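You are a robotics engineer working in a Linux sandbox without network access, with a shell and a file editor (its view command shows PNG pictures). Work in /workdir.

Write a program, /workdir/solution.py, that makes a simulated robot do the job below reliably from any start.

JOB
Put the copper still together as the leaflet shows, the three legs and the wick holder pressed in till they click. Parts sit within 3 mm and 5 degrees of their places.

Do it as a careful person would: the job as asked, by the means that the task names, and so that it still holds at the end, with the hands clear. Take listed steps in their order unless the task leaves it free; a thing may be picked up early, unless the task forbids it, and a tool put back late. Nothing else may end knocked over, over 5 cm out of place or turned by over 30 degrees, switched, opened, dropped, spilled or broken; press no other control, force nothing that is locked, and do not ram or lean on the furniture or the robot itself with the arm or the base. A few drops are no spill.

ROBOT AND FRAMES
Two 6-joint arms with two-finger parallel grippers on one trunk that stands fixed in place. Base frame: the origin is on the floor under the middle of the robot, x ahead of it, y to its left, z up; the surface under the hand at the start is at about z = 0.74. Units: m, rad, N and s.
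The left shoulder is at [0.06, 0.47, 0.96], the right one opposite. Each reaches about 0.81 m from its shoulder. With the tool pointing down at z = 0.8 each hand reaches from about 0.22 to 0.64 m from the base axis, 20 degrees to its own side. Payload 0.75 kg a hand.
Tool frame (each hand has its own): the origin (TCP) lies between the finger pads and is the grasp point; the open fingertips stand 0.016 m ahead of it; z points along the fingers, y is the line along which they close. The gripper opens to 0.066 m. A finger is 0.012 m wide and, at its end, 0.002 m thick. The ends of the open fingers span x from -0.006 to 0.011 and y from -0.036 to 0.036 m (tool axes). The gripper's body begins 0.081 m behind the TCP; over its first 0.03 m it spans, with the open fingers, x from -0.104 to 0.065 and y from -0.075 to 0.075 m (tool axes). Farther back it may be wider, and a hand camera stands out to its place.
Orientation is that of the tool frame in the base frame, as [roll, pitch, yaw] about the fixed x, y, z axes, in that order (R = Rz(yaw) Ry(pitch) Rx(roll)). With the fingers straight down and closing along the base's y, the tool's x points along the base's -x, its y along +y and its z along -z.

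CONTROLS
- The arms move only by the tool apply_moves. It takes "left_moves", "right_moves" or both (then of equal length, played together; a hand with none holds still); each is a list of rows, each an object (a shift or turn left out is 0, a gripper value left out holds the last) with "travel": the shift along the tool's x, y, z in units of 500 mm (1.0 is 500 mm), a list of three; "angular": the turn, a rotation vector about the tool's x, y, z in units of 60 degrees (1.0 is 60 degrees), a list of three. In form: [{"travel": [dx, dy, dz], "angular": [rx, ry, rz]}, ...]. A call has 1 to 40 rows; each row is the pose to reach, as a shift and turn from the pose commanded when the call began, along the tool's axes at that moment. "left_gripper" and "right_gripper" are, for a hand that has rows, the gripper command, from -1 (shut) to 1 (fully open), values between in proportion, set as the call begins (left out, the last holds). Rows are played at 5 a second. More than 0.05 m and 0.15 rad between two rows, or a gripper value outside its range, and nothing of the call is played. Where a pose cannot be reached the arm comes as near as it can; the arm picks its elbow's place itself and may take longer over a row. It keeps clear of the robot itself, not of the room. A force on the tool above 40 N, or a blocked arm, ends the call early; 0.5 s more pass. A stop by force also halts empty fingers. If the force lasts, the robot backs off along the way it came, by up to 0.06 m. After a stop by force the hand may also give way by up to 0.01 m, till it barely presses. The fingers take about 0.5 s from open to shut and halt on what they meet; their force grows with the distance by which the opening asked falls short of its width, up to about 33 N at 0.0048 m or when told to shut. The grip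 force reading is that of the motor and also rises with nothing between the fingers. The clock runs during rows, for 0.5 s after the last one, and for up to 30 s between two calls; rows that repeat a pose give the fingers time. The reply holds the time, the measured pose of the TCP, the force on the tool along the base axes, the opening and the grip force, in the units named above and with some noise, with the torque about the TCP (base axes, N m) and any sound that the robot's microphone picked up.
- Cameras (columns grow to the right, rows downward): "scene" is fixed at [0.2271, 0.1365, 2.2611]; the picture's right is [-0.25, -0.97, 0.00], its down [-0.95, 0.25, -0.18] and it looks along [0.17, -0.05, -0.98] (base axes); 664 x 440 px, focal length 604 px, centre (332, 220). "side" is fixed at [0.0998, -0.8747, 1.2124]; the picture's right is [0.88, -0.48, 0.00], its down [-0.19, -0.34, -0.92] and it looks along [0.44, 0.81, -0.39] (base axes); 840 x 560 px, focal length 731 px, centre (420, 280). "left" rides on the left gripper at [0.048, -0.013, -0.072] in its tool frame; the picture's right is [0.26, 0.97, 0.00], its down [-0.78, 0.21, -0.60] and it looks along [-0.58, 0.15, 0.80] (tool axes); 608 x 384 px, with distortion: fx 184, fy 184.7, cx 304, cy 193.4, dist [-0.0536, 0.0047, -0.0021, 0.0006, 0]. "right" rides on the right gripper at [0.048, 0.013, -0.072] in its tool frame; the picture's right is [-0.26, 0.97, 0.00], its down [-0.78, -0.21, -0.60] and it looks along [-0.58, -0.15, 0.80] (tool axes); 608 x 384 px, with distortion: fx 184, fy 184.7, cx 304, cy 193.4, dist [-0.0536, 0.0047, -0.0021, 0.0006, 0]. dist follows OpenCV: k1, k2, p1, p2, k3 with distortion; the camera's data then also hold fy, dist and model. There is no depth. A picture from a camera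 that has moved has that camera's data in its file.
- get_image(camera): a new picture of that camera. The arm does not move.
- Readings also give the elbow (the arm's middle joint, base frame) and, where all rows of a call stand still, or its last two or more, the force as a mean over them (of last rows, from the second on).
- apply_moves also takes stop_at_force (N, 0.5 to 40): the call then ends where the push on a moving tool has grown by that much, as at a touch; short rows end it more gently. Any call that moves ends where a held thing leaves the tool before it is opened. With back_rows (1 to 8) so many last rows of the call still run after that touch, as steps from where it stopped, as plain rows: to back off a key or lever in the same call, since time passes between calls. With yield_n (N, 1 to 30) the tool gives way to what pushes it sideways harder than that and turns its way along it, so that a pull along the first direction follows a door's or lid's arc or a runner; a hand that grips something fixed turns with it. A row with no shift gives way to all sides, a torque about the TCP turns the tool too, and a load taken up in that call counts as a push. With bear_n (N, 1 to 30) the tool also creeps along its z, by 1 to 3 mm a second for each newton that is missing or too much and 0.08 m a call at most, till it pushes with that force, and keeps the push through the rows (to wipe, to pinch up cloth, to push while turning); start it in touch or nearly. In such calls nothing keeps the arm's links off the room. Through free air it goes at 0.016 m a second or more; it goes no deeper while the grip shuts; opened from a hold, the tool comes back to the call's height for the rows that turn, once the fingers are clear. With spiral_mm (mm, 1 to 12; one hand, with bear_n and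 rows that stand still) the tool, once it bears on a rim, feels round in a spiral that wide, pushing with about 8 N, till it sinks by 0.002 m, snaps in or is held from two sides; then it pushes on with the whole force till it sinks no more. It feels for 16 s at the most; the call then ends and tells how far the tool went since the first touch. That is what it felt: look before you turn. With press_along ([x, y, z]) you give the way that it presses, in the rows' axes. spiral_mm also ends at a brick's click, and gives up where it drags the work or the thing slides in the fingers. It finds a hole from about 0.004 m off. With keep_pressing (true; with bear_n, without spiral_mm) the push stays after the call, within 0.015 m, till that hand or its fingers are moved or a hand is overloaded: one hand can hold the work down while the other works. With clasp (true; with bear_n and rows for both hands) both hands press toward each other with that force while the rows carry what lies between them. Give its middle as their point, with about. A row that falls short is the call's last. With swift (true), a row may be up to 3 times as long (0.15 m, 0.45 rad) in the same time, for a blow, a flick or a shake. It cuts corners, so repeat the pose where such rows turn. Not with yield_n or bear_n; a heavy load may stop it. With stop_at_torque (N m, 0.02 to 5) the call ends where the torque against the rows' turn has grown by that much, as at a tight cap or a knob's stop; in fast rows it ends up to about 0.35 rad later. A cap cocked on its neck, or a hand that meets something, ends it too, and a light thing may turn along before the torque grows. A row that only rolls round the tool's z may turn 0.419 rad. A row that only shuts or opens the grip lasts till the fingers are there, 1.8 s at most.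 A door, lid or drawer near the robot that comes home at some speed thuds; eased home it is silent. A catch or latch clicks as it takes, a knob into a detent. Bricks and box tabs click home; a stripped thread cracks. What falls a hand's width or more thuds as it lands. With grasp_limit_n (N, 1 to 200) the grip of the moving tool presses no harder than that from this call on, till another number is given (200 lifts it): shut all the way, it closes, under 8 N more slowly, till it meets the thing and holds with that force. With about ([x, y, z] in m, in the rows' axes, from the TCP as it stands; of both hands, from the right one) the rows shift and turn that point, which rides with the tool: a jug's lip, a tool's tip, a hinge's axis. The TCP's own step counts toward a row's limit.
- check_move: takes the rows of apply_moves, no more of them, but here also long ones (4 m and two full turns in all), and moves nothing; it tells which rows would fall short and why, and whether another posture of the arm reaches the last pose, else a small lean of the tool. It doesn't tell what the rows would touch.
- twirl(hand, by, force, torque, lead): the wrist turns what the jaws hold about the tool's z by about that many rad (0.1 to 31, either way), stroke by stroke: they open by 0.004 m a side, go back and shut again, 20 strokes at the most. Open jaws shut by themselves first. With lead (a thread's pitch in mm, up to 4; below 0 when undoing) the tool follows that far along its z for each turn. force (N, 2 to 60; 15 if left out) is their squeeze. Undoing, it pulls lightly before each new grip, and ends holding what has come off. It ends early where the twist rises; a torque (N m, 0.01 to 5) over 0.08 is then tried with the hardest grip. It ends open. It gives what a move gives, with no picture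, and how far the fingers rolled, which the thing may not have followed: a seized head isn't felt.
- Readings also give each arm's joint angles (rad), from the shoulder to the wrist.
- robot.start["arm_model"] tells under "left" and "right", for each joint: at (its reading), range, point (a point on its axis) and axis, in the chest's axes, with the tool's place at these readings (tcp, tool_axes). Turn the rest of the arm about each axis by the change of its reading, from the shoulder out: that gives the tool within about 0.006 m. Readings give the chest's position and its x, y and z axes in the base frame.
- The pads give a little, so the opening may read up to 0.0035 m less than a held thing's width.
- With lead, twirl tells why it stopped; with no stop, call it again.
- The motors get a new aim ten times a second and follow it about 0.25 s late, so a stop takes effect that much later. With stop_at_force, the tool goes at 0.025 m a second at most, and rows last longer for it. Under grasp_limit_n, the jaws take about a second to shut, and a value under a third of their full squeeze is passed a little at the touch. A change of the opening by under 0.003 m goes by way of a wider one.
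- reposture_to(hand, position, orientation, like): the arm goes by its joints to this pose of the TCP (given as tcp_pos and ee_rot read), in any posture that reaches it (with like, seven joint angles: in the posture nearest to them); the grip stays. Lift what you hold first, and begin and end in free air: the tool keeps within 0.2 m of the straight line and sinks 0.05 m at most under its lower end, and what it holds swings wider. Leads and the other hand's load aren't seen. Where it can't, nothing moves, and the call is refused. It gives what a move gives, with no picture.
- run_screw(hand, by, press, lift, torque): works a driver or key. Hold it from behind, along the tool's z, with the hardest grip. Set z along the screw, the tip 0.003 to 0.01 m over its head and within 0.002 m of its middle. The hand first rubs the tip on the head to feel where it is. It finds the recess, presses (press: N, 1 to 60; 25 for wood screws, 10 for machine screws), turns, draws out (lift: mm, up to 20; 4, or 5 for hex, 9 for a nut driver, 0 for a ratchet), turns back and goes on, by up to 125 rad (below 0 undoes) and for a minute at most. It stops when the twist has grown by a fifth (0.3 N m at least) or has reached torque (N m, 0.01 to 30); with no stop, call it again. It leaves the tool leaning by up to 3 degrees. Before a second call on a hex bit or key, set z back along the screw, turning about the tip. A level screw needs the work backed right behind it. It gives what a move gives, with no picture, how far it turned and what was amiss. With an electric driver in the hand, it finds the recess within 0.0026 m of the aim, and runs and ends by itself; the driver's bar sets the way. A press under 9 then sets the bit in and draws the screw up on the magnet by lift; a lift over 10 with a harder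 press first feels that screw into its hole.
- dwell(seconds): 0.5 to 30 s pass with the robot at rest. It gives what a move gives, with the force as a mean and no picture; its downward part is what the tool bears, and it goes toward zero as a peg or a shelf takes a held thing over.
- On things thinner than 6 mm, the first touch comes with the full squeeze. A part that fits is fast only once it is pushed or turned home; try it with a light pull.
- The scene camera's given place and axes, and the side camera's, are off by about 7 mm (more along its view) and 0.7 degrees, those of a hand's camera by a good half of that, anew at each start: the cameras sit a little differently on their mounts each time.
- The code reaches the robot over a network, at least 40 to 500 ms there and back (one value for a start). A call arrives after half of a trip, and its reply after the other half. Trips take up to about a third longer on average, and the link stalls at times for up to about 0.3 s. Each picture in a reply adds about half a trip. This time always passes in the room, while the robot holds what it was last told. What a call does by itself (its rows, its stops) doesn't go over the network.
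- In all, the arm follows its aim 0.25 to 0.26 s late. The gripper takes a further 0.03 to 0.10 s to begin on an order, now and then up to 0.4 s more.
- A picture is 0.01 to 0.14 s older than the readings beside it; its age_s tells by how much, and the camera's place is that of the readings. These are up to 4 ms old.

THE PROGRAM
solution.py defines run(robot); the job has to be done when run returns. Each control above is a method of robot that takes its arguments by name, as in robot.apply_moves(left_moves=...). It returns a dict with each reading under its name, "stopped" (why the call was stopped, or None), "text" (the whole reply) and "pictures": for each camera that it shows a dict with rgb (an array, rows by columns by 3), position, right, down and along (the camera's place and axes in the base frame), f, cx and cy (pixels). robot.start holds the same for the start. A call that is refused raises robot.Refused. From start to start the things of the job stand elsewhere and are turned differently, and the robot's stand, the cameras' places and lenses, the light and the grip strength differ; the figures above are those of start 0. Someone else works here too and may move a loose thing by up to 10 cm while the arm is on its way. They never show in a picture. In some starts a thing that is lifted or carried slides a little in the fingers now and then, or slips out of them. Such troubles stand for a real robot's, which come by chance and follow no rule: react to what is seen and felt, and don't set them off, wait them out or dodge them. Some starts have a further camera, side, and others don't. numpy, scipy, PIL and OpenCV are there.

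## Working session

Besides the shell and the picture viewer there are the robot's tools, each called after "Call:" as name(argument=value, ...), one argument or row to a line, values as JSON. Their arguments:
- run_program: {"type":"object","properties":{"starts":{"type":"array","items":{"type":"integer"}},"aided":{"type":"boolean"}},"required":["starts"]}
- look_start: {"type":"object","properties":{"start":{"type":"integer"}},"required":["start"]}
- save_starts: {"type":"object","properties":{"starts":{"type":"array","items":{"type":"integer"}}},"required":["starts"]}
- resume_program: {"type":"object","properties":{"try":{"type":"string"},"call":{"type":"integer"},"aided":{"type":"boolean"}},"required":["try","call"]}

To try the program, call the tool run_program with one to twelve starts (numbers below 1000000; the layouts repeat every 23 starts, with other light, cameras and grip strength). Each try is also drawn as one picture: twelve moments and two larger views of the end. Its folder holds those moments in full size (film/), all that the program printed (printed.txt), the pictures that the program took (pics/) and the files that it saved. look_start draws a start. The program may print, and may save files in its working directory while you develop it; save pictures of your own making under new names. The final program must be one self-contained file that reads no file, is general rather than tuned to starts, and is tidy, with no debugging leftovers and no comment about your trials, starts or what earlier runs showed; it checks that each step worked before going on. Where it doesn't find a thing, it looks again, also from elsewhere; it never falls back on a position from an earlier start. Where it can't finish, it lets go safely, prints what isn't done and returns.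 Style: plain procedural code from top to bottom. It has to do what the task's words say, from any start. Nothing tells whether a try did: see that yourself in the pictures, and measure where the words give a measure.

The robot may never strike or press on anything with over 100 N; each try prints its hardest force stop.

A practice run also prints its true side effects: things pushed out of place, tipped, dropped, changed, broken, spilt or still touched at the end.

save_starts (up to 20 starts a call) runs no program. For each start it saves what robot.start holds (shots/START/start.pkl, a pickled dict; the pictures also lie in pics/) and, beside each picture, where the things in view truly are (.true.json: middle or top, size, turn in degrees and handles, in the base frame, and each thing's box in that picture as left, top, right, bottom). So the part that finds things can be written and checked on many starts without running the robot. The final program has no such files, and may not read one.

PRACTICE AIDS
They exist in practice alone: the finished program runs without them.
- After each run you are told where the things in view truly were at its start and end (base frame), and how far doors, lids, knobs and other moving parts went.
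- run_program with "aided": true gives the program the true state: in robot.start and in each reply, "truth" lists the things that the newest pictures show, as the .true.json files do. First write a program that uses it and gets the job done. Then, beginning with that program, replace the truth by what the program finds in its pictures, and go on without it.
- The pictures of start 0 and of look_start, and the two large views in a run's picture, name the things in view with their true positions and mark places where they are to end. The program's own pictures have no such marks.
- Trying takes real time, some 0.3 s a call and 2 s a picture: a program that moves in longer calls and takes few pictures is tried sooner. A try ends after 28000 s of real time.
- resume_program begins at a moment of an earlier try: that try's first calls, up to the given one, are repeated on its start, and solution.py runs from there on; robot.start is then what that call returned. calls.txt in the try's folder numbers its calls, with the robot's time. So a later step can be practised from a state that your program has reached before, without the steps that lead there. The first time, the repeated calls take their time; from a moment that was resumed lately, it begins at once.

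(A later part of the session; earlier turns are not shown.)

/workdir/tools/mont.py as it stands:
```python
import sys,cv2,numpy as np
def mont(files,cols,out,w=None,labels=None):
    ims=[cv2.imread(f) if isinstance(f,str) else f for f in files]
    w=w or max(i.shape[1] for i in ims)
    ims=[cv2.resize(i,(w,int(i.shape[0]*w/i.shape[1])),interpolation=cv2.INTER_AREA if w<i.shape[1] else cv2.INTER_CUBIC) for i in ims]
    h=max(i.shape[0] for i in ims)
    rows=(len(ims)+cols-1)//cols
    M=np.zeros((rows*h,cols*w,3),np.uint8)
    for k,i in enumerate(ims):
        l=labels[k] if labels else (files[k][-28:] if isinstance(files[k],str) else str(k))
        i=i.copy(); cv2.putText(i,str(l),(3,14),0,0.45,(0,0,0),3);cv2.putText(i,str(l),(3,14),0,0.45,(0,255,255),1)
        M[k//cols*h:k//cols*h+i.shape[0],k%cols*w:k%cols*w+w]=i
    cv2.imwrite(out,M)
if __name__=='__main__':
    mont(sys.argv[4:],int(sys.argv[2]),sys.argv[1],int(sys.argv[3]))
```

View /workdir/v/a.png

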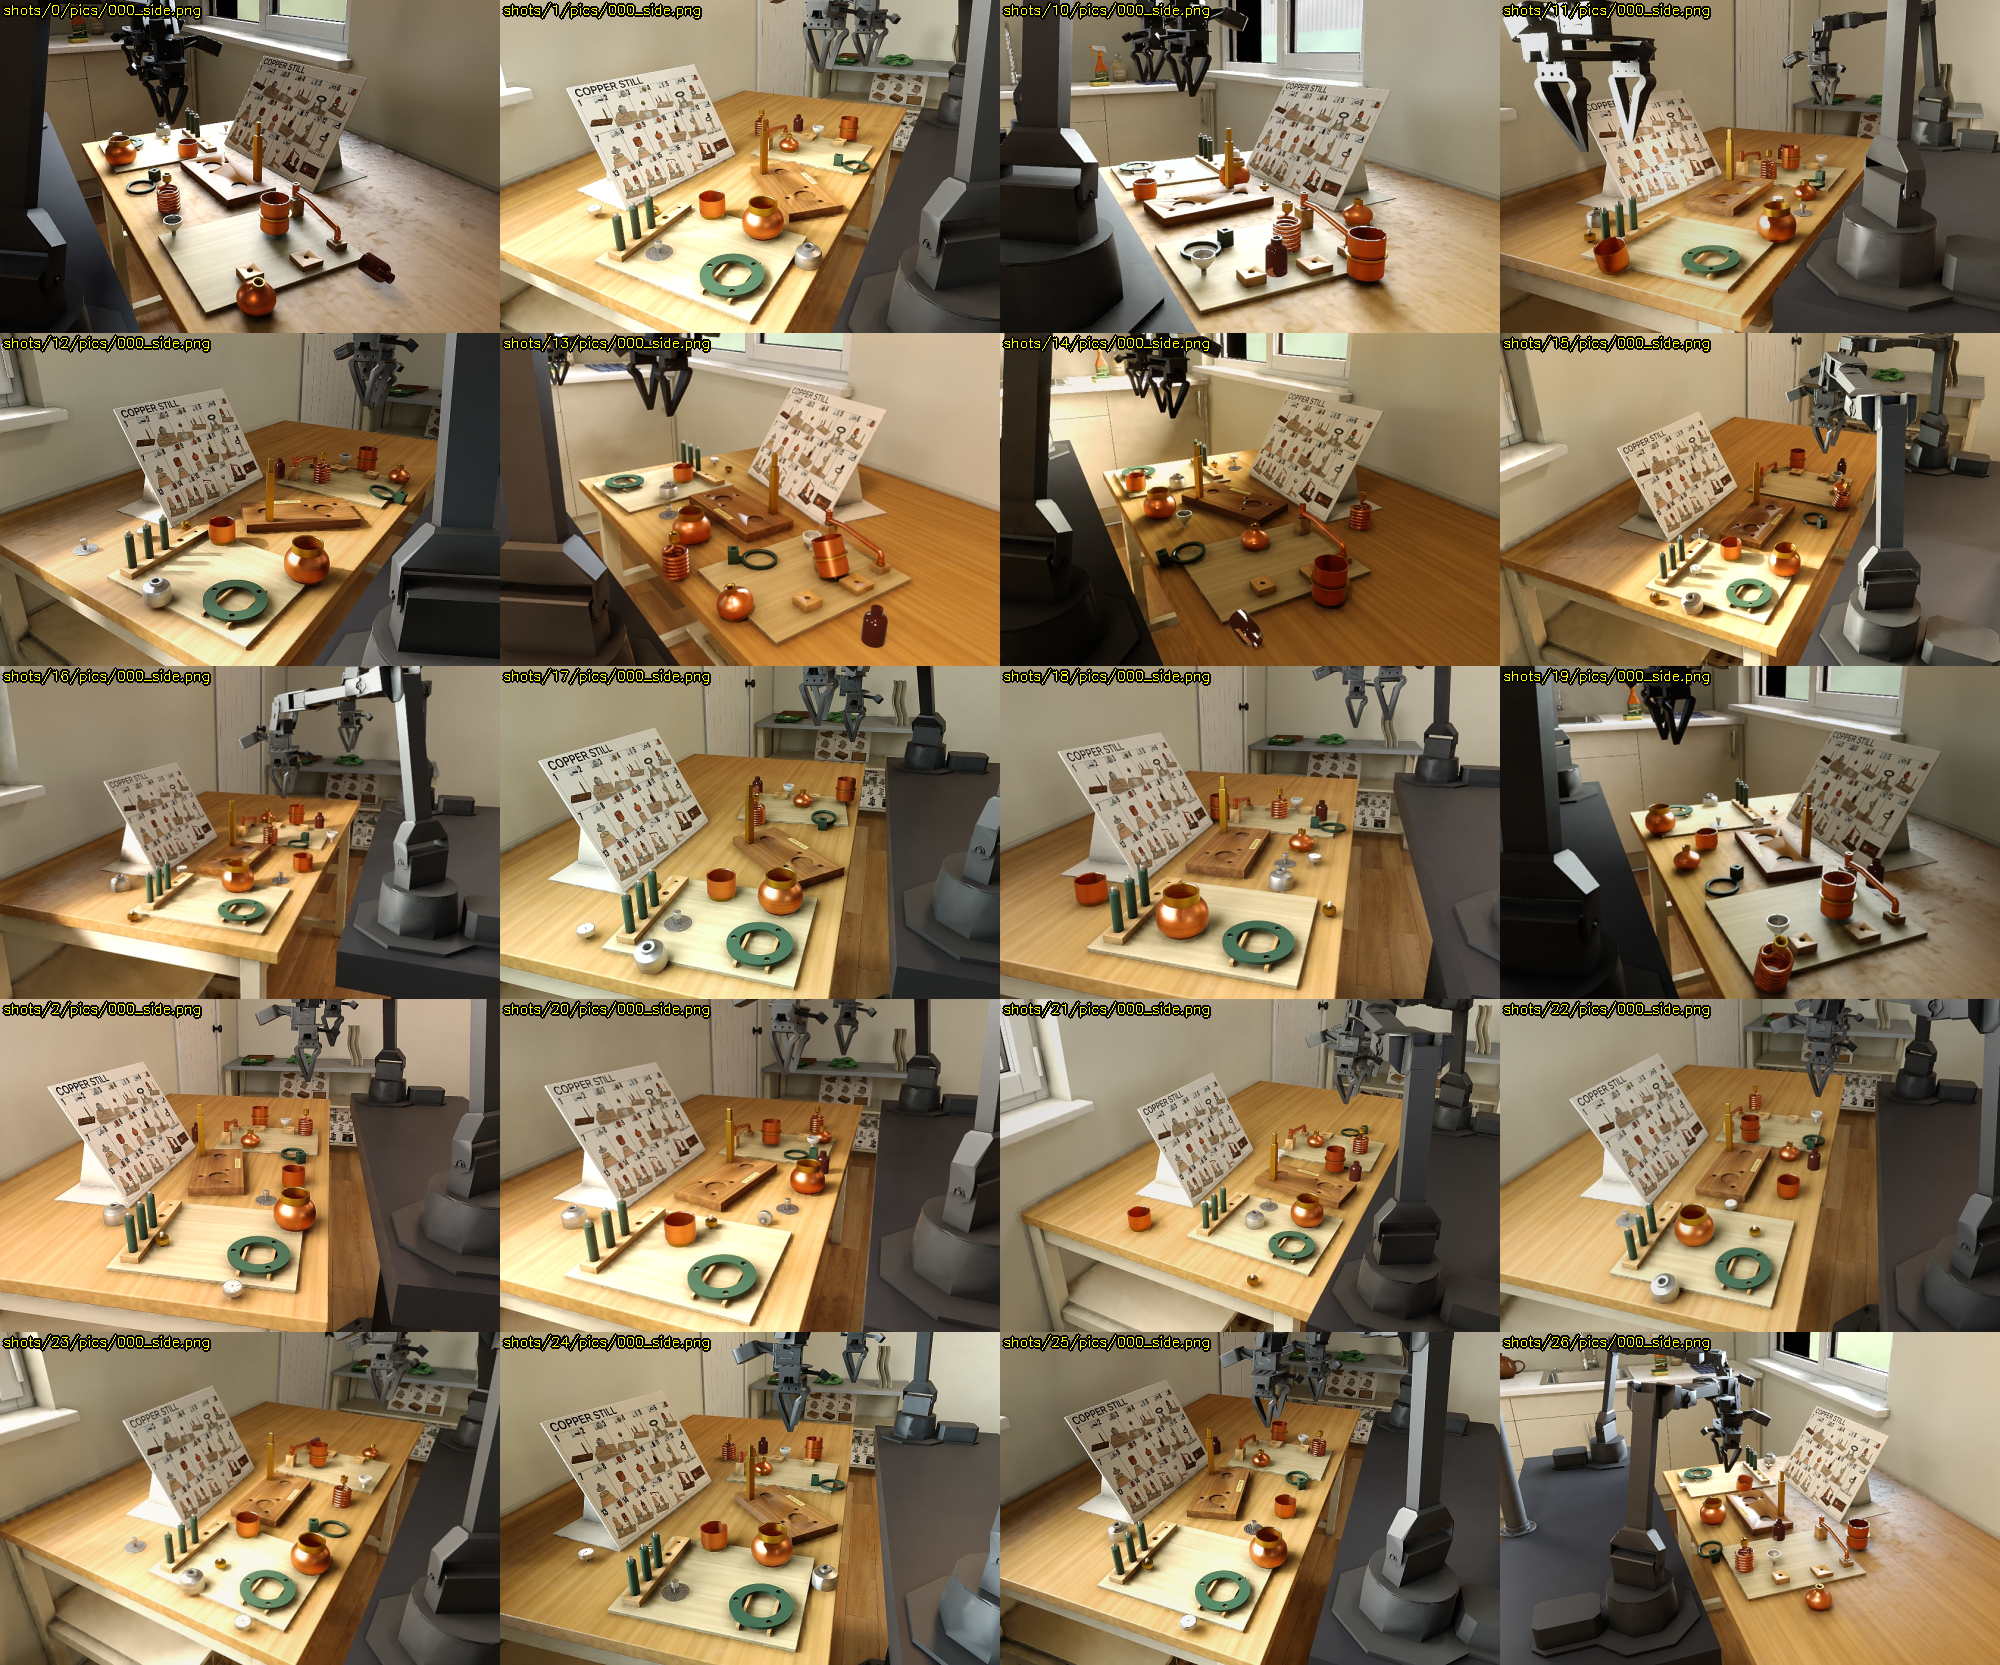

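View /workdir/v/b.png

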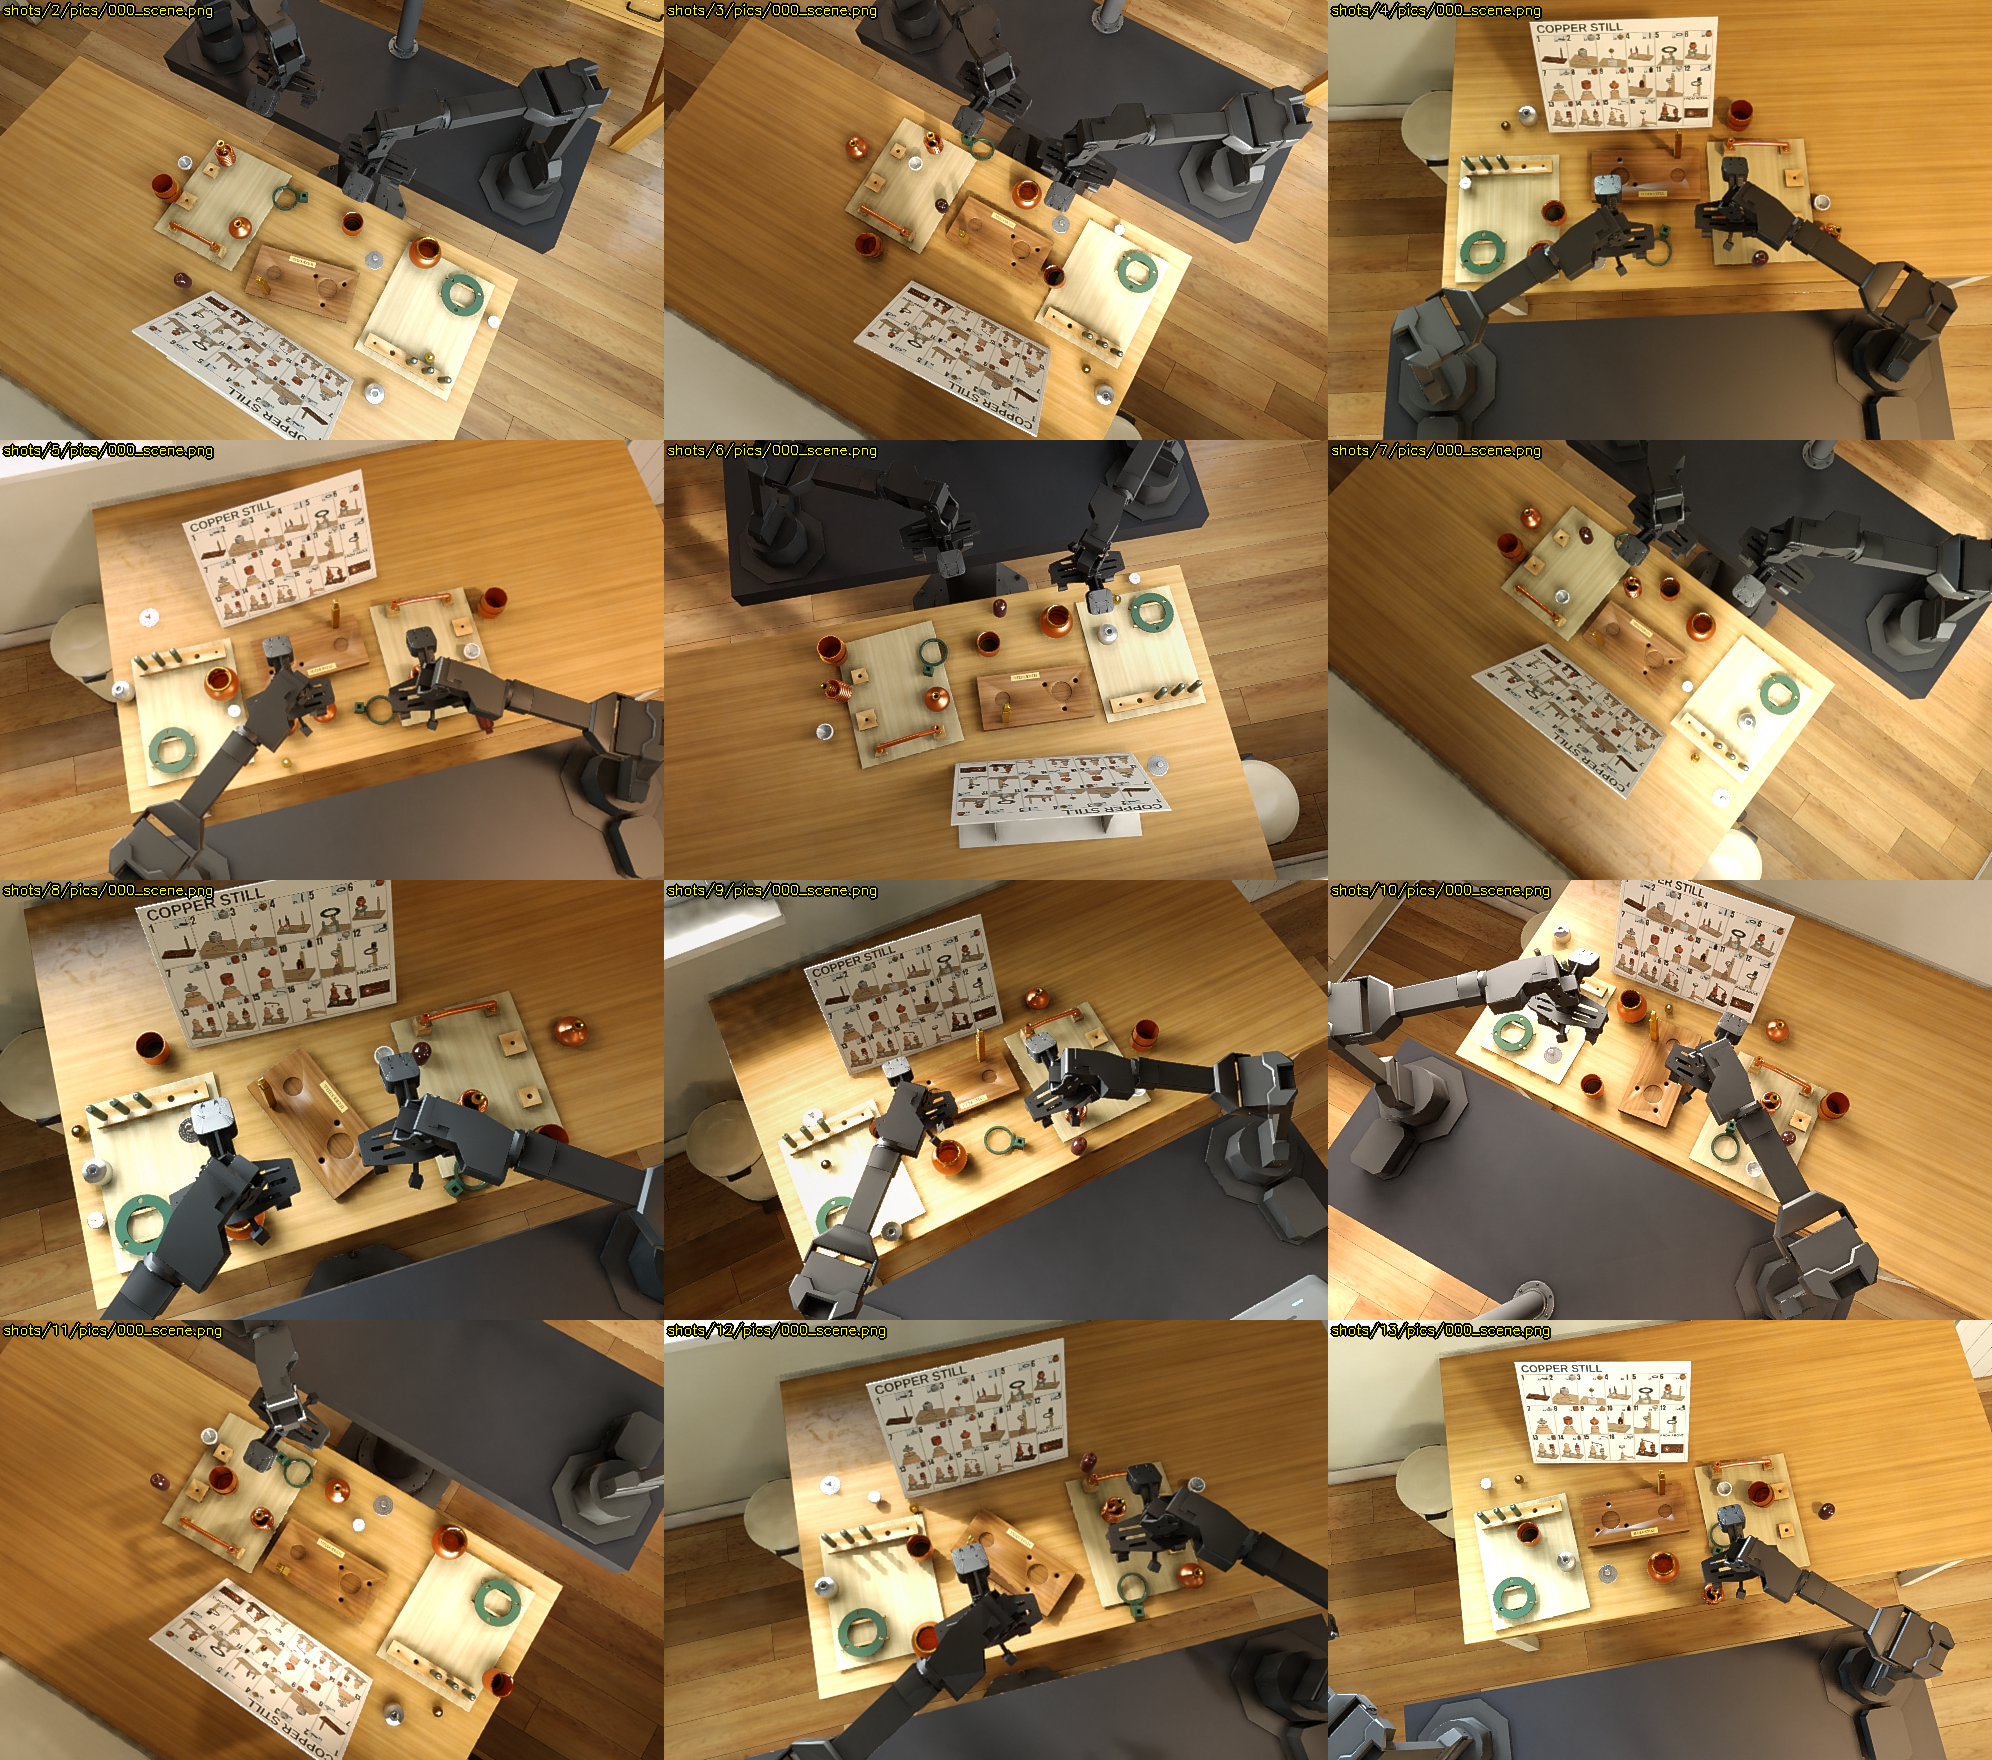

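```bash
cd /workdir; cat > tools/geo.py <<'E'
import numpy as np, pickle, cv2, json
from scipy.spatial.transform import Rotation as Rot
np.set_printoptions(precision=4,suppress=True,linewidth=160)
def ray(p,u,v):
    if 'dist' in p:
        K=np.array([[p['f'],0,p['cx']],[0,p['fy'],p['cy']],[0,0,1]])
        x,y=cv2.undistortPointsIter(np.array([[[u,v]]],float),K,np.array(p['dist'],float),None,None,(3,50,1e-9))[0,0]
    else: x,y=(u-p['cx'])/p['f'],(v-p['cy'])/p['f']
    d=x*np.array(p['right'])+y*np.array(p['down'])+np.array(p['along'])
    return np.array(p['position']),d/np.linalg.norm(d)
def tri(obs):
    A=np.zeros((3,3));b=np.zeros(3)
    for p,u,v in obs:
        o,d=ray(p,u,v);M=np.eye(3)-np.outer(d,d);A+=M;b+=M@o
    return np.linalg.solve(A,b)
def onz(p,u,v,z):
    o,d=ray(p,u,v);return o+d*(z-o[2])/d[2]
def load(s): return pickle.load(open(f'/workdir/shots/{s}/start.pkl','rb'))
E
python3 - <<'E'
import sys; sys.path.insert(0,'tools')
from geo import *
P=load(0)['pictures']
print(tri([(P['scene'],193,80),(P['side'],443,94)]))
print(tri([(P['scene'],372,29),(P['side'],616,131)]))
print(onz(P['side'],532,320,0.745),onz(P['scene'],213,163,0.745))
E
cat > solution.py <<'E'
import numpy as np, pickle, time
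from scipy.spatial.transform import Rotation as Rot

def pose(r,h): return np.array(r[h+'_tcp_pos']),Rot.from_euler('xyz',r[h+'_ee_rot']).as_matrix()
def go(robot,r,h,p,R,**kw):
    p0,R0=pose(r,h)
    d=R0.T@(p-p0); w=Rot.from_matrix(R0.T@R).as_rotvec()
    n=int(max(1,np.ceil(np.linalg.norm(d)/0.04),np.ceil(np.linalg.norm(w)/0.13)))
    rows=[dict(travel=list(d*k/n/0.5),angular=list(w*k/n/np.radians(60))) for k in range(1,n+1)]
    t=time.time()
    r=robot.apply_moves(**{h+'_moves':rows},**kw)
    print('call',time.time()-t,list(r['pictures']),r['text'])
    return r
def run(robot):
    r=robot.start
    print([a for a in dir(robot) if not a.startswith('_')])
    R=Rot.from_euler('y',np.radians(-35)).as_matrix()@np.diag([-1.,1,-1])
    r=go(robot,r,'right',np.array([0.3,-0.35,1.05]),np.diag([-1.,1,-1]))
    r=go(robot,r,'left',np.array([0.6,0.22,1.02]),R)
    for p in ([0.70,0.25,0.95],[0.70,0.12,0.97],[0.70,0.0,0.98],[0.65,0.0,0.96],[0.63,0.12,0.93],[0.64,0.14,0.87],[0.64,0.25,0.87]):
        r=go(robot,r,'left',np.array(p),R,stop_at_force=30) if 0 else go(robot,r,'left',np.array(p),R)
        t=time.time(); g=robot.get_image(camera='left'); print('img',time.time()-t,g.keys(),g['text'])
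E
```

```text
[0.8102 0.3022 1.0063]
[ 0.8371 -0.1126  1.0073]
[ 0.6964 -0.1186  0.745 ] [0.7183 0.3266 0.745 ]
```

```bash
cd /workdir; python3 - <<'E'
s=open('solution.py').read()
s=s.replace("np.radians(-35)","np.radians(-55)")
s=s.replace("([0.70,0.25,0.95],[0.70,0.12,0.97],[0.70,0.0,0.98],[0.65,0.0,0.96],[0.63,0.12,0.93],[0.64,0.14,0.87],[0.64,0.25,0.87])","([0.76,0.25,1.0],[0.77,0.12,1.0],[0.77,-0.02,1.0],[0.75,-0.03,0.95],[0.745,0.11,0.94],[0.74,0.24,0.93],[0.715,0.24,0.87],[0.72,0.13,0.87],[0.66,0.13,1.0])")
open('solution.py','w').write(s)
E
```

```text
(no output)
```

Call:
run_program(
  starts=[0],
  aided=true,
)

```text
start 0: the program ran to its end; ended at 19 s after 20 calls; force stops 0; side effects: none; picture: runs/004_start0/film.png
truly, at the start (base frame, m): still base middle [0.532, 0.051, 0.827], turned -87.0 degrees; spirit burner middle [0.506, 0.468, 0.767], turned 143.0 degrees; pot ring middle [0.368, 0.41, 0.759], turned -91.0 degrees; copper pot middle [0.327, 0.292, 0.783], turned -165.0 degrees; herb grid middle [0.712, 0.417, 0.753], turned 160.0 degrees; herb column middle [0.507, 0.246, 0.771], turned -96.0 degrees; onion head middle [0.368, -0.402, 0.771], turned -87.0 degrees; catch bottle middle [0.59, -0.433, 0.758], turned 3.0 degrees; porcelain funnel middle [0.325, -0.145, 0.766], turned 175.0 degrees; cooler bracket middle [0.343, 0.123, 0.755], turned -58.0 degrees; cooling pot middle [0.506, -0.231, 0.787], turned 141.0 degrees; cooling coil middle [0.357, -0.023, 0.784], turned -49.0 degrees; swan neck pipe middle [0.584, -0.26, 0.787], turned -91.0 degrees; thermometer middle [0.366, 0.508, 0.751], turned -19.0 degrees; wick holder middle [0.49, 0.391, 0.762], turned -176.0 degrees; stand leg middle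 [0.584, 0.439, 0.793], turned -91.0 degrees
truly, at the end (base frame, m): still base middle [0.532, 0.051, 0.827], turned -87.0 degrees; spirit burner middle [0.506, 0.468, 0.767], turned 143.0 degrees; pot ring middle [0.368, 0.41, 0.759], turned -91.0 degrees; copper pot middle [0.327, 0.292, 0.783], turned -165.0 degrees; herb grid middle [0.712, 0.417, 0.753], turned 160.0 degrees; herb column middle [0.507, 0.246, 0.771], turned -96.0 degrees; onion head middle [0.368, -0.402, 0.771], turned -87.0 degrees; catch bottle middle [0.59, -0.433, 0.758], turned 3.0 degrees; porcelain funnel middle [0.325, -0.145, 0.766], turned 175.0 degrees; cooler bracket middle [0.343, 0.123, 0.755], turned -58.0 degrees; cooling pot middle [0.506, -0.231, 0.787], turned 141.0 degrees; cooling coil middle [0.357, -0.023, 0.784], turned -49.0 degrees; swan neck pipe middle [0.584, -0.26, 0.787], turned -91.0 degrees; thermometer middle [0.366, 0.508, 0.751], turned -19.0 degrees; wick holder middle [0.49, 0.391, 0.762], turned -176.0 degrees; stand leg middle [0.584, 0.439, 0.793], turned -91.0 degrees
left_opening: 0.0658
left_grip_force: 0.0
left_joint angles: [0.433, 0.867, 0.0, 1.107, -0.988, 0.431, 1.197]
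left_elbow: [0.3033, 0.3561, 1.1094]
right_tcp_pos: [0.301, -0.3497, 1.0465]
right_ee_rot: [3.136, -0.01, 3.136]
right_wrist_force: [4.0, 1.9, 0.8]
right_wrist_torque: [0.0, -0.07, 0.02]
right_opening: 0.0662
right_grip_force: 0.2
right_joint angles: [0.456, -0.29, 0.0, 1.922, 0.01, 1.517, 0.459]
right_elbow: [0.033, -0.4864, 1.2653]
left joints allow a turn about the tool's z of: [4.189, -1.745]
chest position: [-0.0001, 0.0001, 0.9599]
chest axes: [[1.0, 0.0, 0.0001], [0.0, 1.0, 0.0], [-0.0001, 0.0, 1.0]]
img 0.6979632377624512 dict_keys(['stopped', 'text', 'taken', 'truth', 'pictures']) taken
call 0.7456936836242676 [] clock: 16.8
left_tcp_pos: [0.7189, 0.1366, 0.8637]
left_ee_rot: [3.138, 0.948, -3.135]
left_wrist_force: [-11.0, 8.1, 1.6]
left_wrist_torque: [0.01, -0.05, 0.0]
left_opening: 0.0659
left_grip_force: 0.1
left_joint angles: [0.593, 1.199, 0.0, 0.483, -0.738, 0.754, 0.965]
left_elbow: [0.3117, 0.3044, 1.015]
right_tcp_pos: [0.3007, -0.3498, 1.0462]
right_ee_rot: [3.136, -0.01, 3.136]
right_wrist_force: [3.3, 2.2, -0.3]
right_wrist_torque: [0.01, -0.05, 0.0]
right_opening: 0.0662
right_grip_force: 0.1
right_joint angles: [0.456, -0.29, 0.0, 1.922, 0.01, 1.517, 0.459]
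right_elbow: [0.0364, -0.483, 1.2644]
left joints allow a turn about the tool's z of: [4.014, -2.094]
chest position: [0.0, 0.0001, 0.9599]
chest axes: [[1.0, 0.0, 0.0], [0.0, 1.0, 0.0], [0.0, 0.0, 1.0]]
img 0.6727960109710693 dict_keys(['stopped', 'text', 'taken', 'truth', 'pictures']) taken
call 0.7783942222595215 [] clock: 19.0
left_tcp_pos: [0.6614, 0.1286, 0.9751]
left_ee_rot: [3.115, 0.937, 3.129]
left_wrist_force: [12.5, -10.8, -0.8]
left_wrist_torque: [0.07, -0.01, 0.03]
left_opening: 0.0659
left_grip_force: 0.1
left_joint angles: [0.665, 0.826, 0.0, 0.834, -0.761, 0.833, 1.002]
left_elbow: [0.2656, 0.3063, 1.1209]
right_tcp_pos: [0.3006, -0.3499, 1.0463]
right_ee_rot: [3.136, -0.01, 3.136]
right_wrist_force: [3.7, 2.6, -0.4]
right_wrist_torque: [0.03, -0.06, -0.02]
right_opening: 0.0662
right_grip_force: 0.1
right_joint angles: [0.456, -0.291, 0.0, 1.922, 0.01, 1.518, 0.459]
right_elbow: [0.0364, -0.483, 1.2644]
left joints allow a turn about the tool's z of: [4.014, -1.92]
chest position: [0.0, 0.0001, 0.9599]
chest axes: [[1.0, 0.0, 0.0], [0.0, 1.0, 0.0], [0.0, 0.0, 1.0]]
img 0.5984208583831787 dict_keys(['stopped', 'text', 'taken', 'truth', 'pictures']) taken
```

```bash
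cd /workdir; ls runs/004_start0 runs/004_start0/pics; head -1 runs/004_start0/printed.txt; cat runs/004_start0/calls.txt | cut -c1-200 | head -8; grep -E "^call|left_tcp|left_ee|left_wrist_f" runs/004_start0/printed.txt; python3 - <<'E'
import cv2,glob,sys
sys.path.insert(0,'tools')
from mont import mont
fs=sorted(glob.glob('runs/004_start0/pics/*left.png'))
print(fs)
ims=[cv2.rotate(cv2.imread(f),cv2.ROTATE_180) for f in fs[-9:]]
mont(ims,3,'v/a.png',608)
E
```

```text
runs/004_start0:
calls.txt
film
film.png
pics
printed.txt
solution.py

runs/004_start0/pics:
000_left.json
000_left.png
000_right.json
000_right.png
000_scene.json
000_scene.png
000_side.json
000_side.png
005_left.json
005_left.png
007_left.json
007_left.png
009_left.json
009_left.png
011_left.json
011_left.png
014_left.json
014_left.png
016_left.json
016_left.png
018_left.json
018_left.png
020_left.json
020_left.png
023_left.json
023_left.png
['Refused', 'start']
1 2.1 s apply_moves
2 4.5 s apply_moves
3 6.4 s apply_moves
4 6.7 s get_image
5 7.9 s apply_moves
6 8.1 s get_image
7 9.2 s apply_moves
8 9.4 s get_image
call 0.8757708072662354 [] clock: 2.1
left_tcp_pos: [0.3736, 0.1881, 1.0137]
left_ee_rot: [3.131, -0.009, 3.14]
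left_wrist_force: [-0.9, 0.7, -1.0]
call 0.8897004127502441 [] clock: 4.5
left_tcp_pos: [0.5968, 0.2205, 1.024]
left_ee_rot: [-3.115, 0.955, -3.116]
left_wrist_force: [-2.9, 1.4, 1.2]
call 0.7754998207092285 [] clock: 6.4
left_tcp_pos: [0.7611, 0.2477, 0.9979]
left_ee_rot: [3.126, 0.96, 3.124]
left_wrist_force: [-14.6, 6.0, -2.5]
call 0.6284029483795166 [] clock: 7.9
left_tcp_pos: [0.7625, 0.2403, 0.998]
left_ee_rot: [3.128, 0.96, 3.128]
left_wrist_force: [-2.7, 2.1, 1.7]
call 0.5271439552307129 [] clock: 9.2
left_tcp_pos: [0.7617, 0.2376, 0.9981]
left_ee_rot: [3.13, 0.962, 3.128]
left_wrist_force: [-0.6, 0.5, 0.2]
call 0.4649326801300049 [] clock: 10.5
left_tcp_pos: [0.7601, 0.2329, 0.9954]
left_ee_rot: [3.126, 0.96, 3.126]
left_wrist_force: [-0.4, -0.7, 0.9]
call 0.4778561592102051 [] clock: 11.8
left_tcp_pos: [0.7572, 0.2231, 0.995]
left_ee_rot: [-3.138, 0.965, -3.141]
left_wrist_force: [-0.1, 0.8, 1.4]
call 0.714303731918335 [] clock: 13.6
left_tcp_pos: [0.7393, 0.2317, 0.9256]
left_ee_rot: [3.126, 0.963, 3.108]
left_wrist_force: [7.1, -5.6, 1.2]
call 0.6813547611236572 [] clock: 15.1
left_tcp_pos: [0.7177, 0.2427, 0.8774]
left_ee_rot: [3.138, 0.967, 3.141]
left_wrist_force: [5.9, -4.4, 3.4]
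call 0.7456936836242676 [] clock: 16.8
left_tcp_pos: [0.7189, 0.1366, 0.8637]
left_ee_rot: [3.138, 0.948, -3.135]
left_wrist_force: [-11.0, 8.1, 1.6]
call 0.7783942222595215 [] clock: 19.0
left_tcp_pos: [0.6614, 0.1286, 0.9751]
left_ee_rot: [3.115, 0.937, 3.129]
left_wrist_force: [12.5, -10.8, -0.8]
['runs/004_start0/pics/000_left.png', 'runs/004_start0/pics/005_left.png', 'runs/004_start0/pics/007_left.png', 'runs/004_start0/pics/009_left.png', 'runs/004_start0/pics/011_left.png', 'runs/004_start0/pics/014_left.png', 'runs/004_start0/pics/016_left.png', 'runs/004_start0/pics/018_left.png', 'runs/004_start0/pics/020_left.png', 'runs/004_start0/pics/023_left.png']
```

View /workdir/v/a.png

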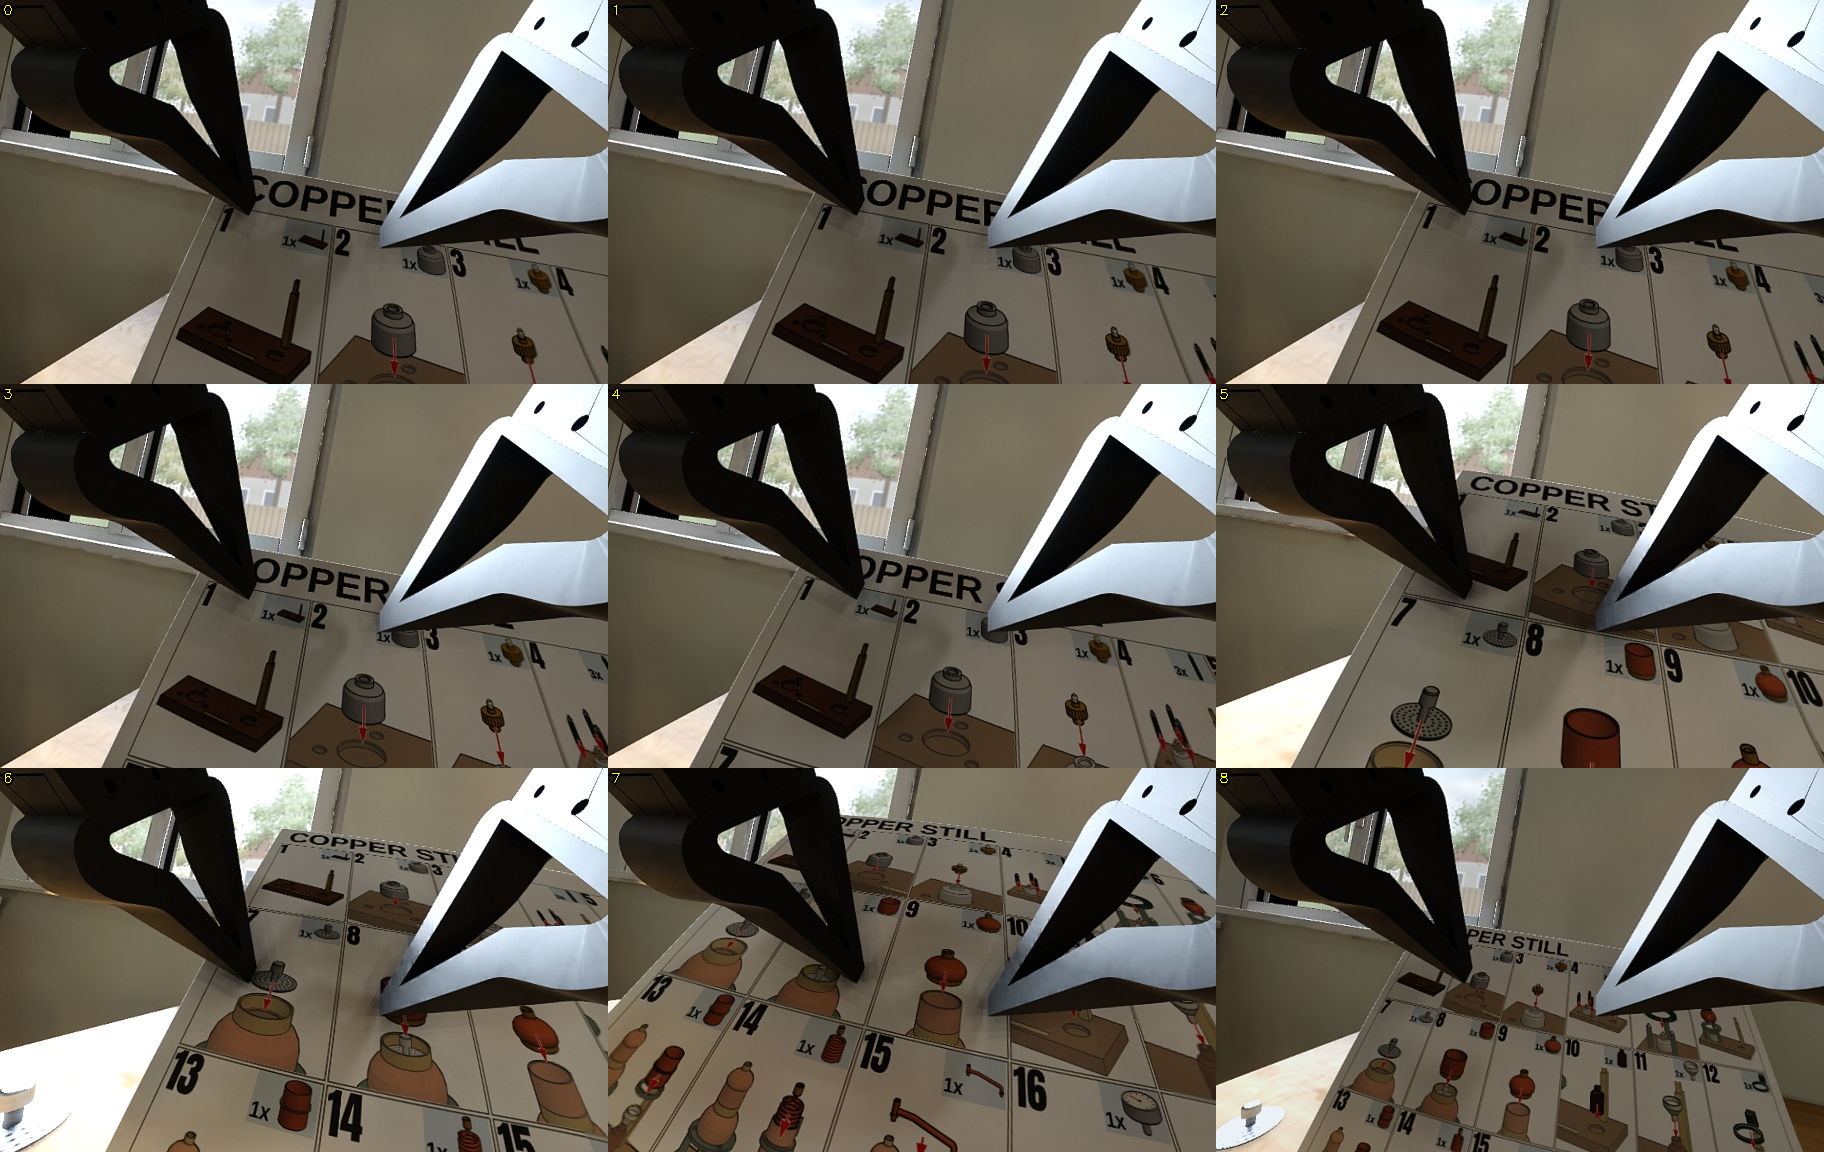

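```bash
cd /workdir; pip list 2>/dev/null | head -50; which gcc g++ cc clang; lscpu | grep -E "Model name|Flags" | cut -c1-300; mkdir -p src; cat > src/kin0.py <<'E'
import numpy as np, pickle, time, os
from scipy.spatial.transform import Rotation as Rot
J6=[0,1,3,4,5,6]
ARM={}
def rot(w): return Rot.from_rotvec(w).as_matrix()
def rlog(R): return Rot.from_matrix(R).as_rotvec()
def tf(R,p):
    T=np.eye(4);T[:3,:3]=R;T[:3,3]=p;return T
def init_arms(start):
    for h in ('left','right'):
        m=start['arm_model'][h]; c=np.array([0,0,0.96])
        ax=np.array(m['axis'])[J6]; ax/=np.linalg.norm(ax,axis=1)[:,None]
        ARM[h]=dict(at=np.array(m['at'])[J6],rng=np.array(m['range'])[J6],pt=np.array(m['point'])[J6]+c,ax=ax,
            T=tf(Rot.from_matrix(np.array(m['tool_axes']).T).as_matrix(),np.array(m['tcp'])+c))
def fk(h,q,jac=False):
    A=ARM[h];T=np.eye(4);ax=[];pt=[]
    for j in range(6):
        ax.append(T[:3,:3]@A['ax'][j]);pt.append(T[:3,:3]@A['pt'][j]+T[:3,3])
        R=rot(A['ax'][j]*(q[j]-A['at'][j]));T=T@tf(R,A['pt'][j]-R@A['pt'][j])
    T=T@A['T']
    if not jac: return T
    ax=np.array(ax);pt=np.array(pt)
    return T,np.vstack([np.cross(ax,T[:3,3]-pt).T,ax.T]),pt
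def ik(h,T,q,n=60):
    q=np.array(q,float)
    for i in range(n):
        F,J,_=fk(h,q,True);e=np.r_[T[:3,3]-F[:3,3],rlog(T[:3,:3]@F[:3,:3].T)]
        if np.abs(e).max()<1e-6:break
        d=np.linalg.solve(J.T@J+1e-5*np.eye(6),J.T@e);q+=d*min(1,0.3/np.abs(d).max())
        q=np.clip(q,ARM[h]['rng'][:,0],ARM[h]['rng'][:,1]);q[2]=max(q[2],0.2)
    return q,np.abs(e).max()
def pose(r,h): return tf(Rot.from_euler('xyz',r[h+'_ee_rot']).as_matrix(),r[h+'_tcp_pos'])
def joints(r,h): return np.array(r[h+'_joint angles'])[J6]
def orient(h,p,tilt,dyaw=0,roll=0):
    s=np.array([0.06,0.47 if h=='left' else -0.47]);az=np.arctan2(p[1]-s[1],p[0]-s[0])+np.radians(dyaw)
    return tf(rot([0,0,az])@rot([0,-np.radians(tilt),0])@np.diag([-1.,1,-1])@rot([0,0,np.radians(roll)]),p)
E
cat > src/exp1.py <<'E'
LOG=[];CMD={};S={}
def go(robot,h,T,**kw):
    T0=CMD[h];D=np.linalg.inv(T0)@T;d=D[:3,3];w=rlog(D[:3,:3])
    n=int(max(1,np.ceil(np.linalg.norm(d)/0.04),np.ceil(np.linalg.norm(w)/0.13)))
    rows=[dict(travel=list(d*k/n/0.5),angular=list(w*k/n/np.radians(60))) for k in list(range(1,n+1))+[n]]
    r=robot.apply_moves(**{h+'_moves':rows},**kw);CMD[h]=T
    S['r']=r
    LOG.append(dict(kind='move',h=h,cmd=T,r=r))
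    if r['stopped']:print('STOP',r['stopped'])
    return r
def snap(robot,c):
    g=robot.get_image(camera=c);LOG.append(dict(kind='pic',cam=c,g=g,r=S['r']))
def run(robot):
    r=robot.start;init_arms(r);S['r']=r
    print(os.getcwd(),os.listdir('.'),os.path.exists('/workdir/src'),os.cpu_count())
    for h in ('left','right'): CMD[h]=tf(np.diag([-1.,1,-1]),r[h+'_tcp_pos'])
    go(robot,'left',orient('left',[0.3,0.45,1.1],0))
    for p in ([0.68,-0.12,1.02],[0.73,-0.08,1.0],[0.71,-0.03,0.97],[0.71,-0.12,0.93],[0.69,-0.12,0.87],[0.68,-0.1,0.835],[0.68,-0.14,0.98]):
        go(robot,'right',orient('right',p,65,-10));snap(robot,'right')
    go(robot,'right',orient('right',[0.4,-0.4,1.05],0))
    go(robot,'left',orient('left',[0.6,0.25,1.0],55))
    for p in ([0.71,0.22,0.86],[0.69,0.2,0.825],[0.68,0.13,0.825],[0.7,0.1,0.88],[0.7,0.1,0.97]):
        go(robot,'left',orient('left',p,55,0));snap(robot,'left')
    go(robot,'left',orient('left',[0.4,0.4,1.0],0))
    pickle.dump(LOG,open('log.pkl','wb'))
E
cat src/kin0.py src/exp1.py > solution.py
python3 - <<'E'
import sys; sys.path[:0]=['tools','src']
from geo import *; from kin0 import *
s=load(0);init_arms(s)
for h in ARM:
    print(fk(h,np.zeros(6),True)[0],fk(h,np.zeros(6),True)[2],fk(h,np.zeros(6),True)[1][3:].T)
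for p in ([0.68,-0.12,1.02],[0.73,-0.08,1.0],[0.71,-0.03,0.97],[0.71,-0.12,0.93],[0.69,-0.12,0.87],[0.68,-0.1,0.835],[0.68,-0.14,0.98]):
    print(ik('right',orient('right',p,65,-10),ARM['right']['at']))
for p in ([0.71,0.22,0.86],[0.69,0.2,0.825],[0.68,0.13,0.825],[0.7,0.1,0.88],[0.7,0.1,0.97]):
    print(ik('left',orient('left',p,55),ARM['left']['at']))
E
```

```text
[[ 1.      0.0007 -0.0008  0.1196]
 [-0.0007  1.      0.      0.47  ]
 [ 0.0008 -0.      1.      1.7598]
 [ 0.      0.      0.      1.    ]] [[0.06   0.47   0.912 ]
 [0.06   0.47   0.96  ]
 [0.1195 0.47   1.26  ]
 [0.1196 0.4701 1.46  ]
 [0.1196 0.47   1.56  ]
 [0.1197 0.47   1.6647]] [[ 0.      0.     -1.    ]
 [-0.0001  1.      0.    ]
 [-0.0001  1.      0.    ]
 [ 0.0001  0.     -1.    ]
 [-0.0001  1.     -0.    ]
 [-0.     -0.     -1.    ]]
[[ 1.     -0.0008 -0.0008  0.1195]
 [ 0.0008  1.      0.     -0.47  ]
 [ 0.0008 -0.      1.      1.7599]
 [ 0.      0.      0.      1.    ]] [[ 0.06   -0.47    0.9119]
 [ 0.06   -0.47    0.96  ]
 [ 0.1195 -0.47    1.2601]
 [ 0.1196 -0.47    1.46  ]
 [ 0.1195 -0.47    1.5601]
 [ 0.1195 -0.47    1.6649]] [[ 0.      0.      1.    ]
 [ 0.      1.      0.    ]
 [ 0.      1.      0.    ]
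 [-0.0001  0.      1.    ]
 [ 0.      1.     -0.    ]
 [-0.      0.      1.    ]]
(array([ 0.5728,  0.6973,  1.0317, -0.6439,  0.3566,  0.7124]), np.float64(9.72078639804863e-10))
(array([ 0.5798,  1.2217,  0.2   , -0.3051,  0.7467,  0.3238]), np.float64(0.10615893392846451))
(array([ 0.6469,  1.2217,  0.2   , -0.2922,  0.7827,  0.3063]), np.float64(0.13155455191233145))
(array([ 0.5501,  0.9053,  0.9491, -0.9139,  0.2646,  0.995 ]), np.float64(1.8069716711810457e-07))
(array([ 0.565 ,  0.9312,  1.1131, -1.691 ,  0.2116,  1.7927]), np.float64(1.4010446802714682e-08))
(array([ 0.5957,  1.0057,  1.092 , -1.9262,  0.2242,  2.0335]), np.float64(2.0461473482225045e-07))
(array([ 0.5491,  0.6959,  1.1713, -0.9593,  0.2599,  1.043 ]), np.float64(2.263346373654329e-07))
(array([ 0.3672,  0.8574,  1.1862,  0.0005,  0.1388, -0.0013]), np.float64(2.4380370866605716e-07))
(array([ 0.4049,  0.888 ,  1.2588,  0.002 ,  0.0356, -0.0028]), np.float64(9.273543816468166e-07))
(array([ 0.5016,  0.961 ,  1.1078,  0.0006,  0.1136, -0.0014]), np.float64(6.759124093758118e-09))
(array([ 0.5242,  1.0066,  0.8183,  0.0002,  0.3576, -0.001 ]), np.float64(3.885012897685311e-07))
(array([ 0.5242,  0.9278,  0.6681,  0.0002,  0.5866, -0.0009]), np.float64(9.499154240977248e-09))which: no gcc in (/usr/local/sbin:/usr/local/bin:/usr/sbin:/usr/bin:/sbin:/bin)
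which: no g++ in (/usr/local/sbin:/usr/local/bin:/usr/sbin:/usr/bin:/sbin:/bin)
which: no cc in (/usr/local/sbin:/usr/local/bin:/usr/sbin:/usr/bin:/sbin:/bin)
which: no clang in (/usr/local/sbin:/usr/local/bin:/usr/sbin:/usr/bin:/sbin:/bin)
bash: lscpu: command not found
```

```bash
cd /workdir; python3 - <<'E'
s=open('src/exp1.py').read()
s=s.replace("([0.68,-0.12,1.02],[0.73,-0.08,1.0],[0.71,-0.03,0.97],[0.71,-0.12,0.93],[0.69,-0.12,0.87],[0.68,-0.1,0.835],[0.68,-0.14,0.98]):\n        go(robot,'right',orient('right',p,65,-10))","([0.68,-0.12,1.02,65],[0.72,-0.1,0.98,75],[0.69,-0.06,0.97,70],[0.72,-0.12,0.93,65],[0.70,-0.115,0.87,55],[0.67,-0.11,0.85,45],[0.66,-0.14,0.98,55]):\n        go(robot,'right',orient('right',p[:3],p[3],-3))")
s=s.replace("([0.71,0.22,0.86],[0.69,0.2,0.825],[0.68,0.13,0.825],[0.7,0.1,0.88],[0.7,0.1,0.97]):\n        go(robot,'left',orient('left',p,55,0))","([0.71,0.22,0.86,50],[0.69,0.2,0.835,40],[0.68,0.13,0.835,45],[0.7,0.1,0.88,55],[0.71,0.1,0.97,65]):\n        go(robot,'left',orient('left',p[:3],p[3],0))")
open('src/exp1.py','w').write(s)
E
cat src/kin0.py src/exp1.py > solution.py
```

```text
(no output)
```

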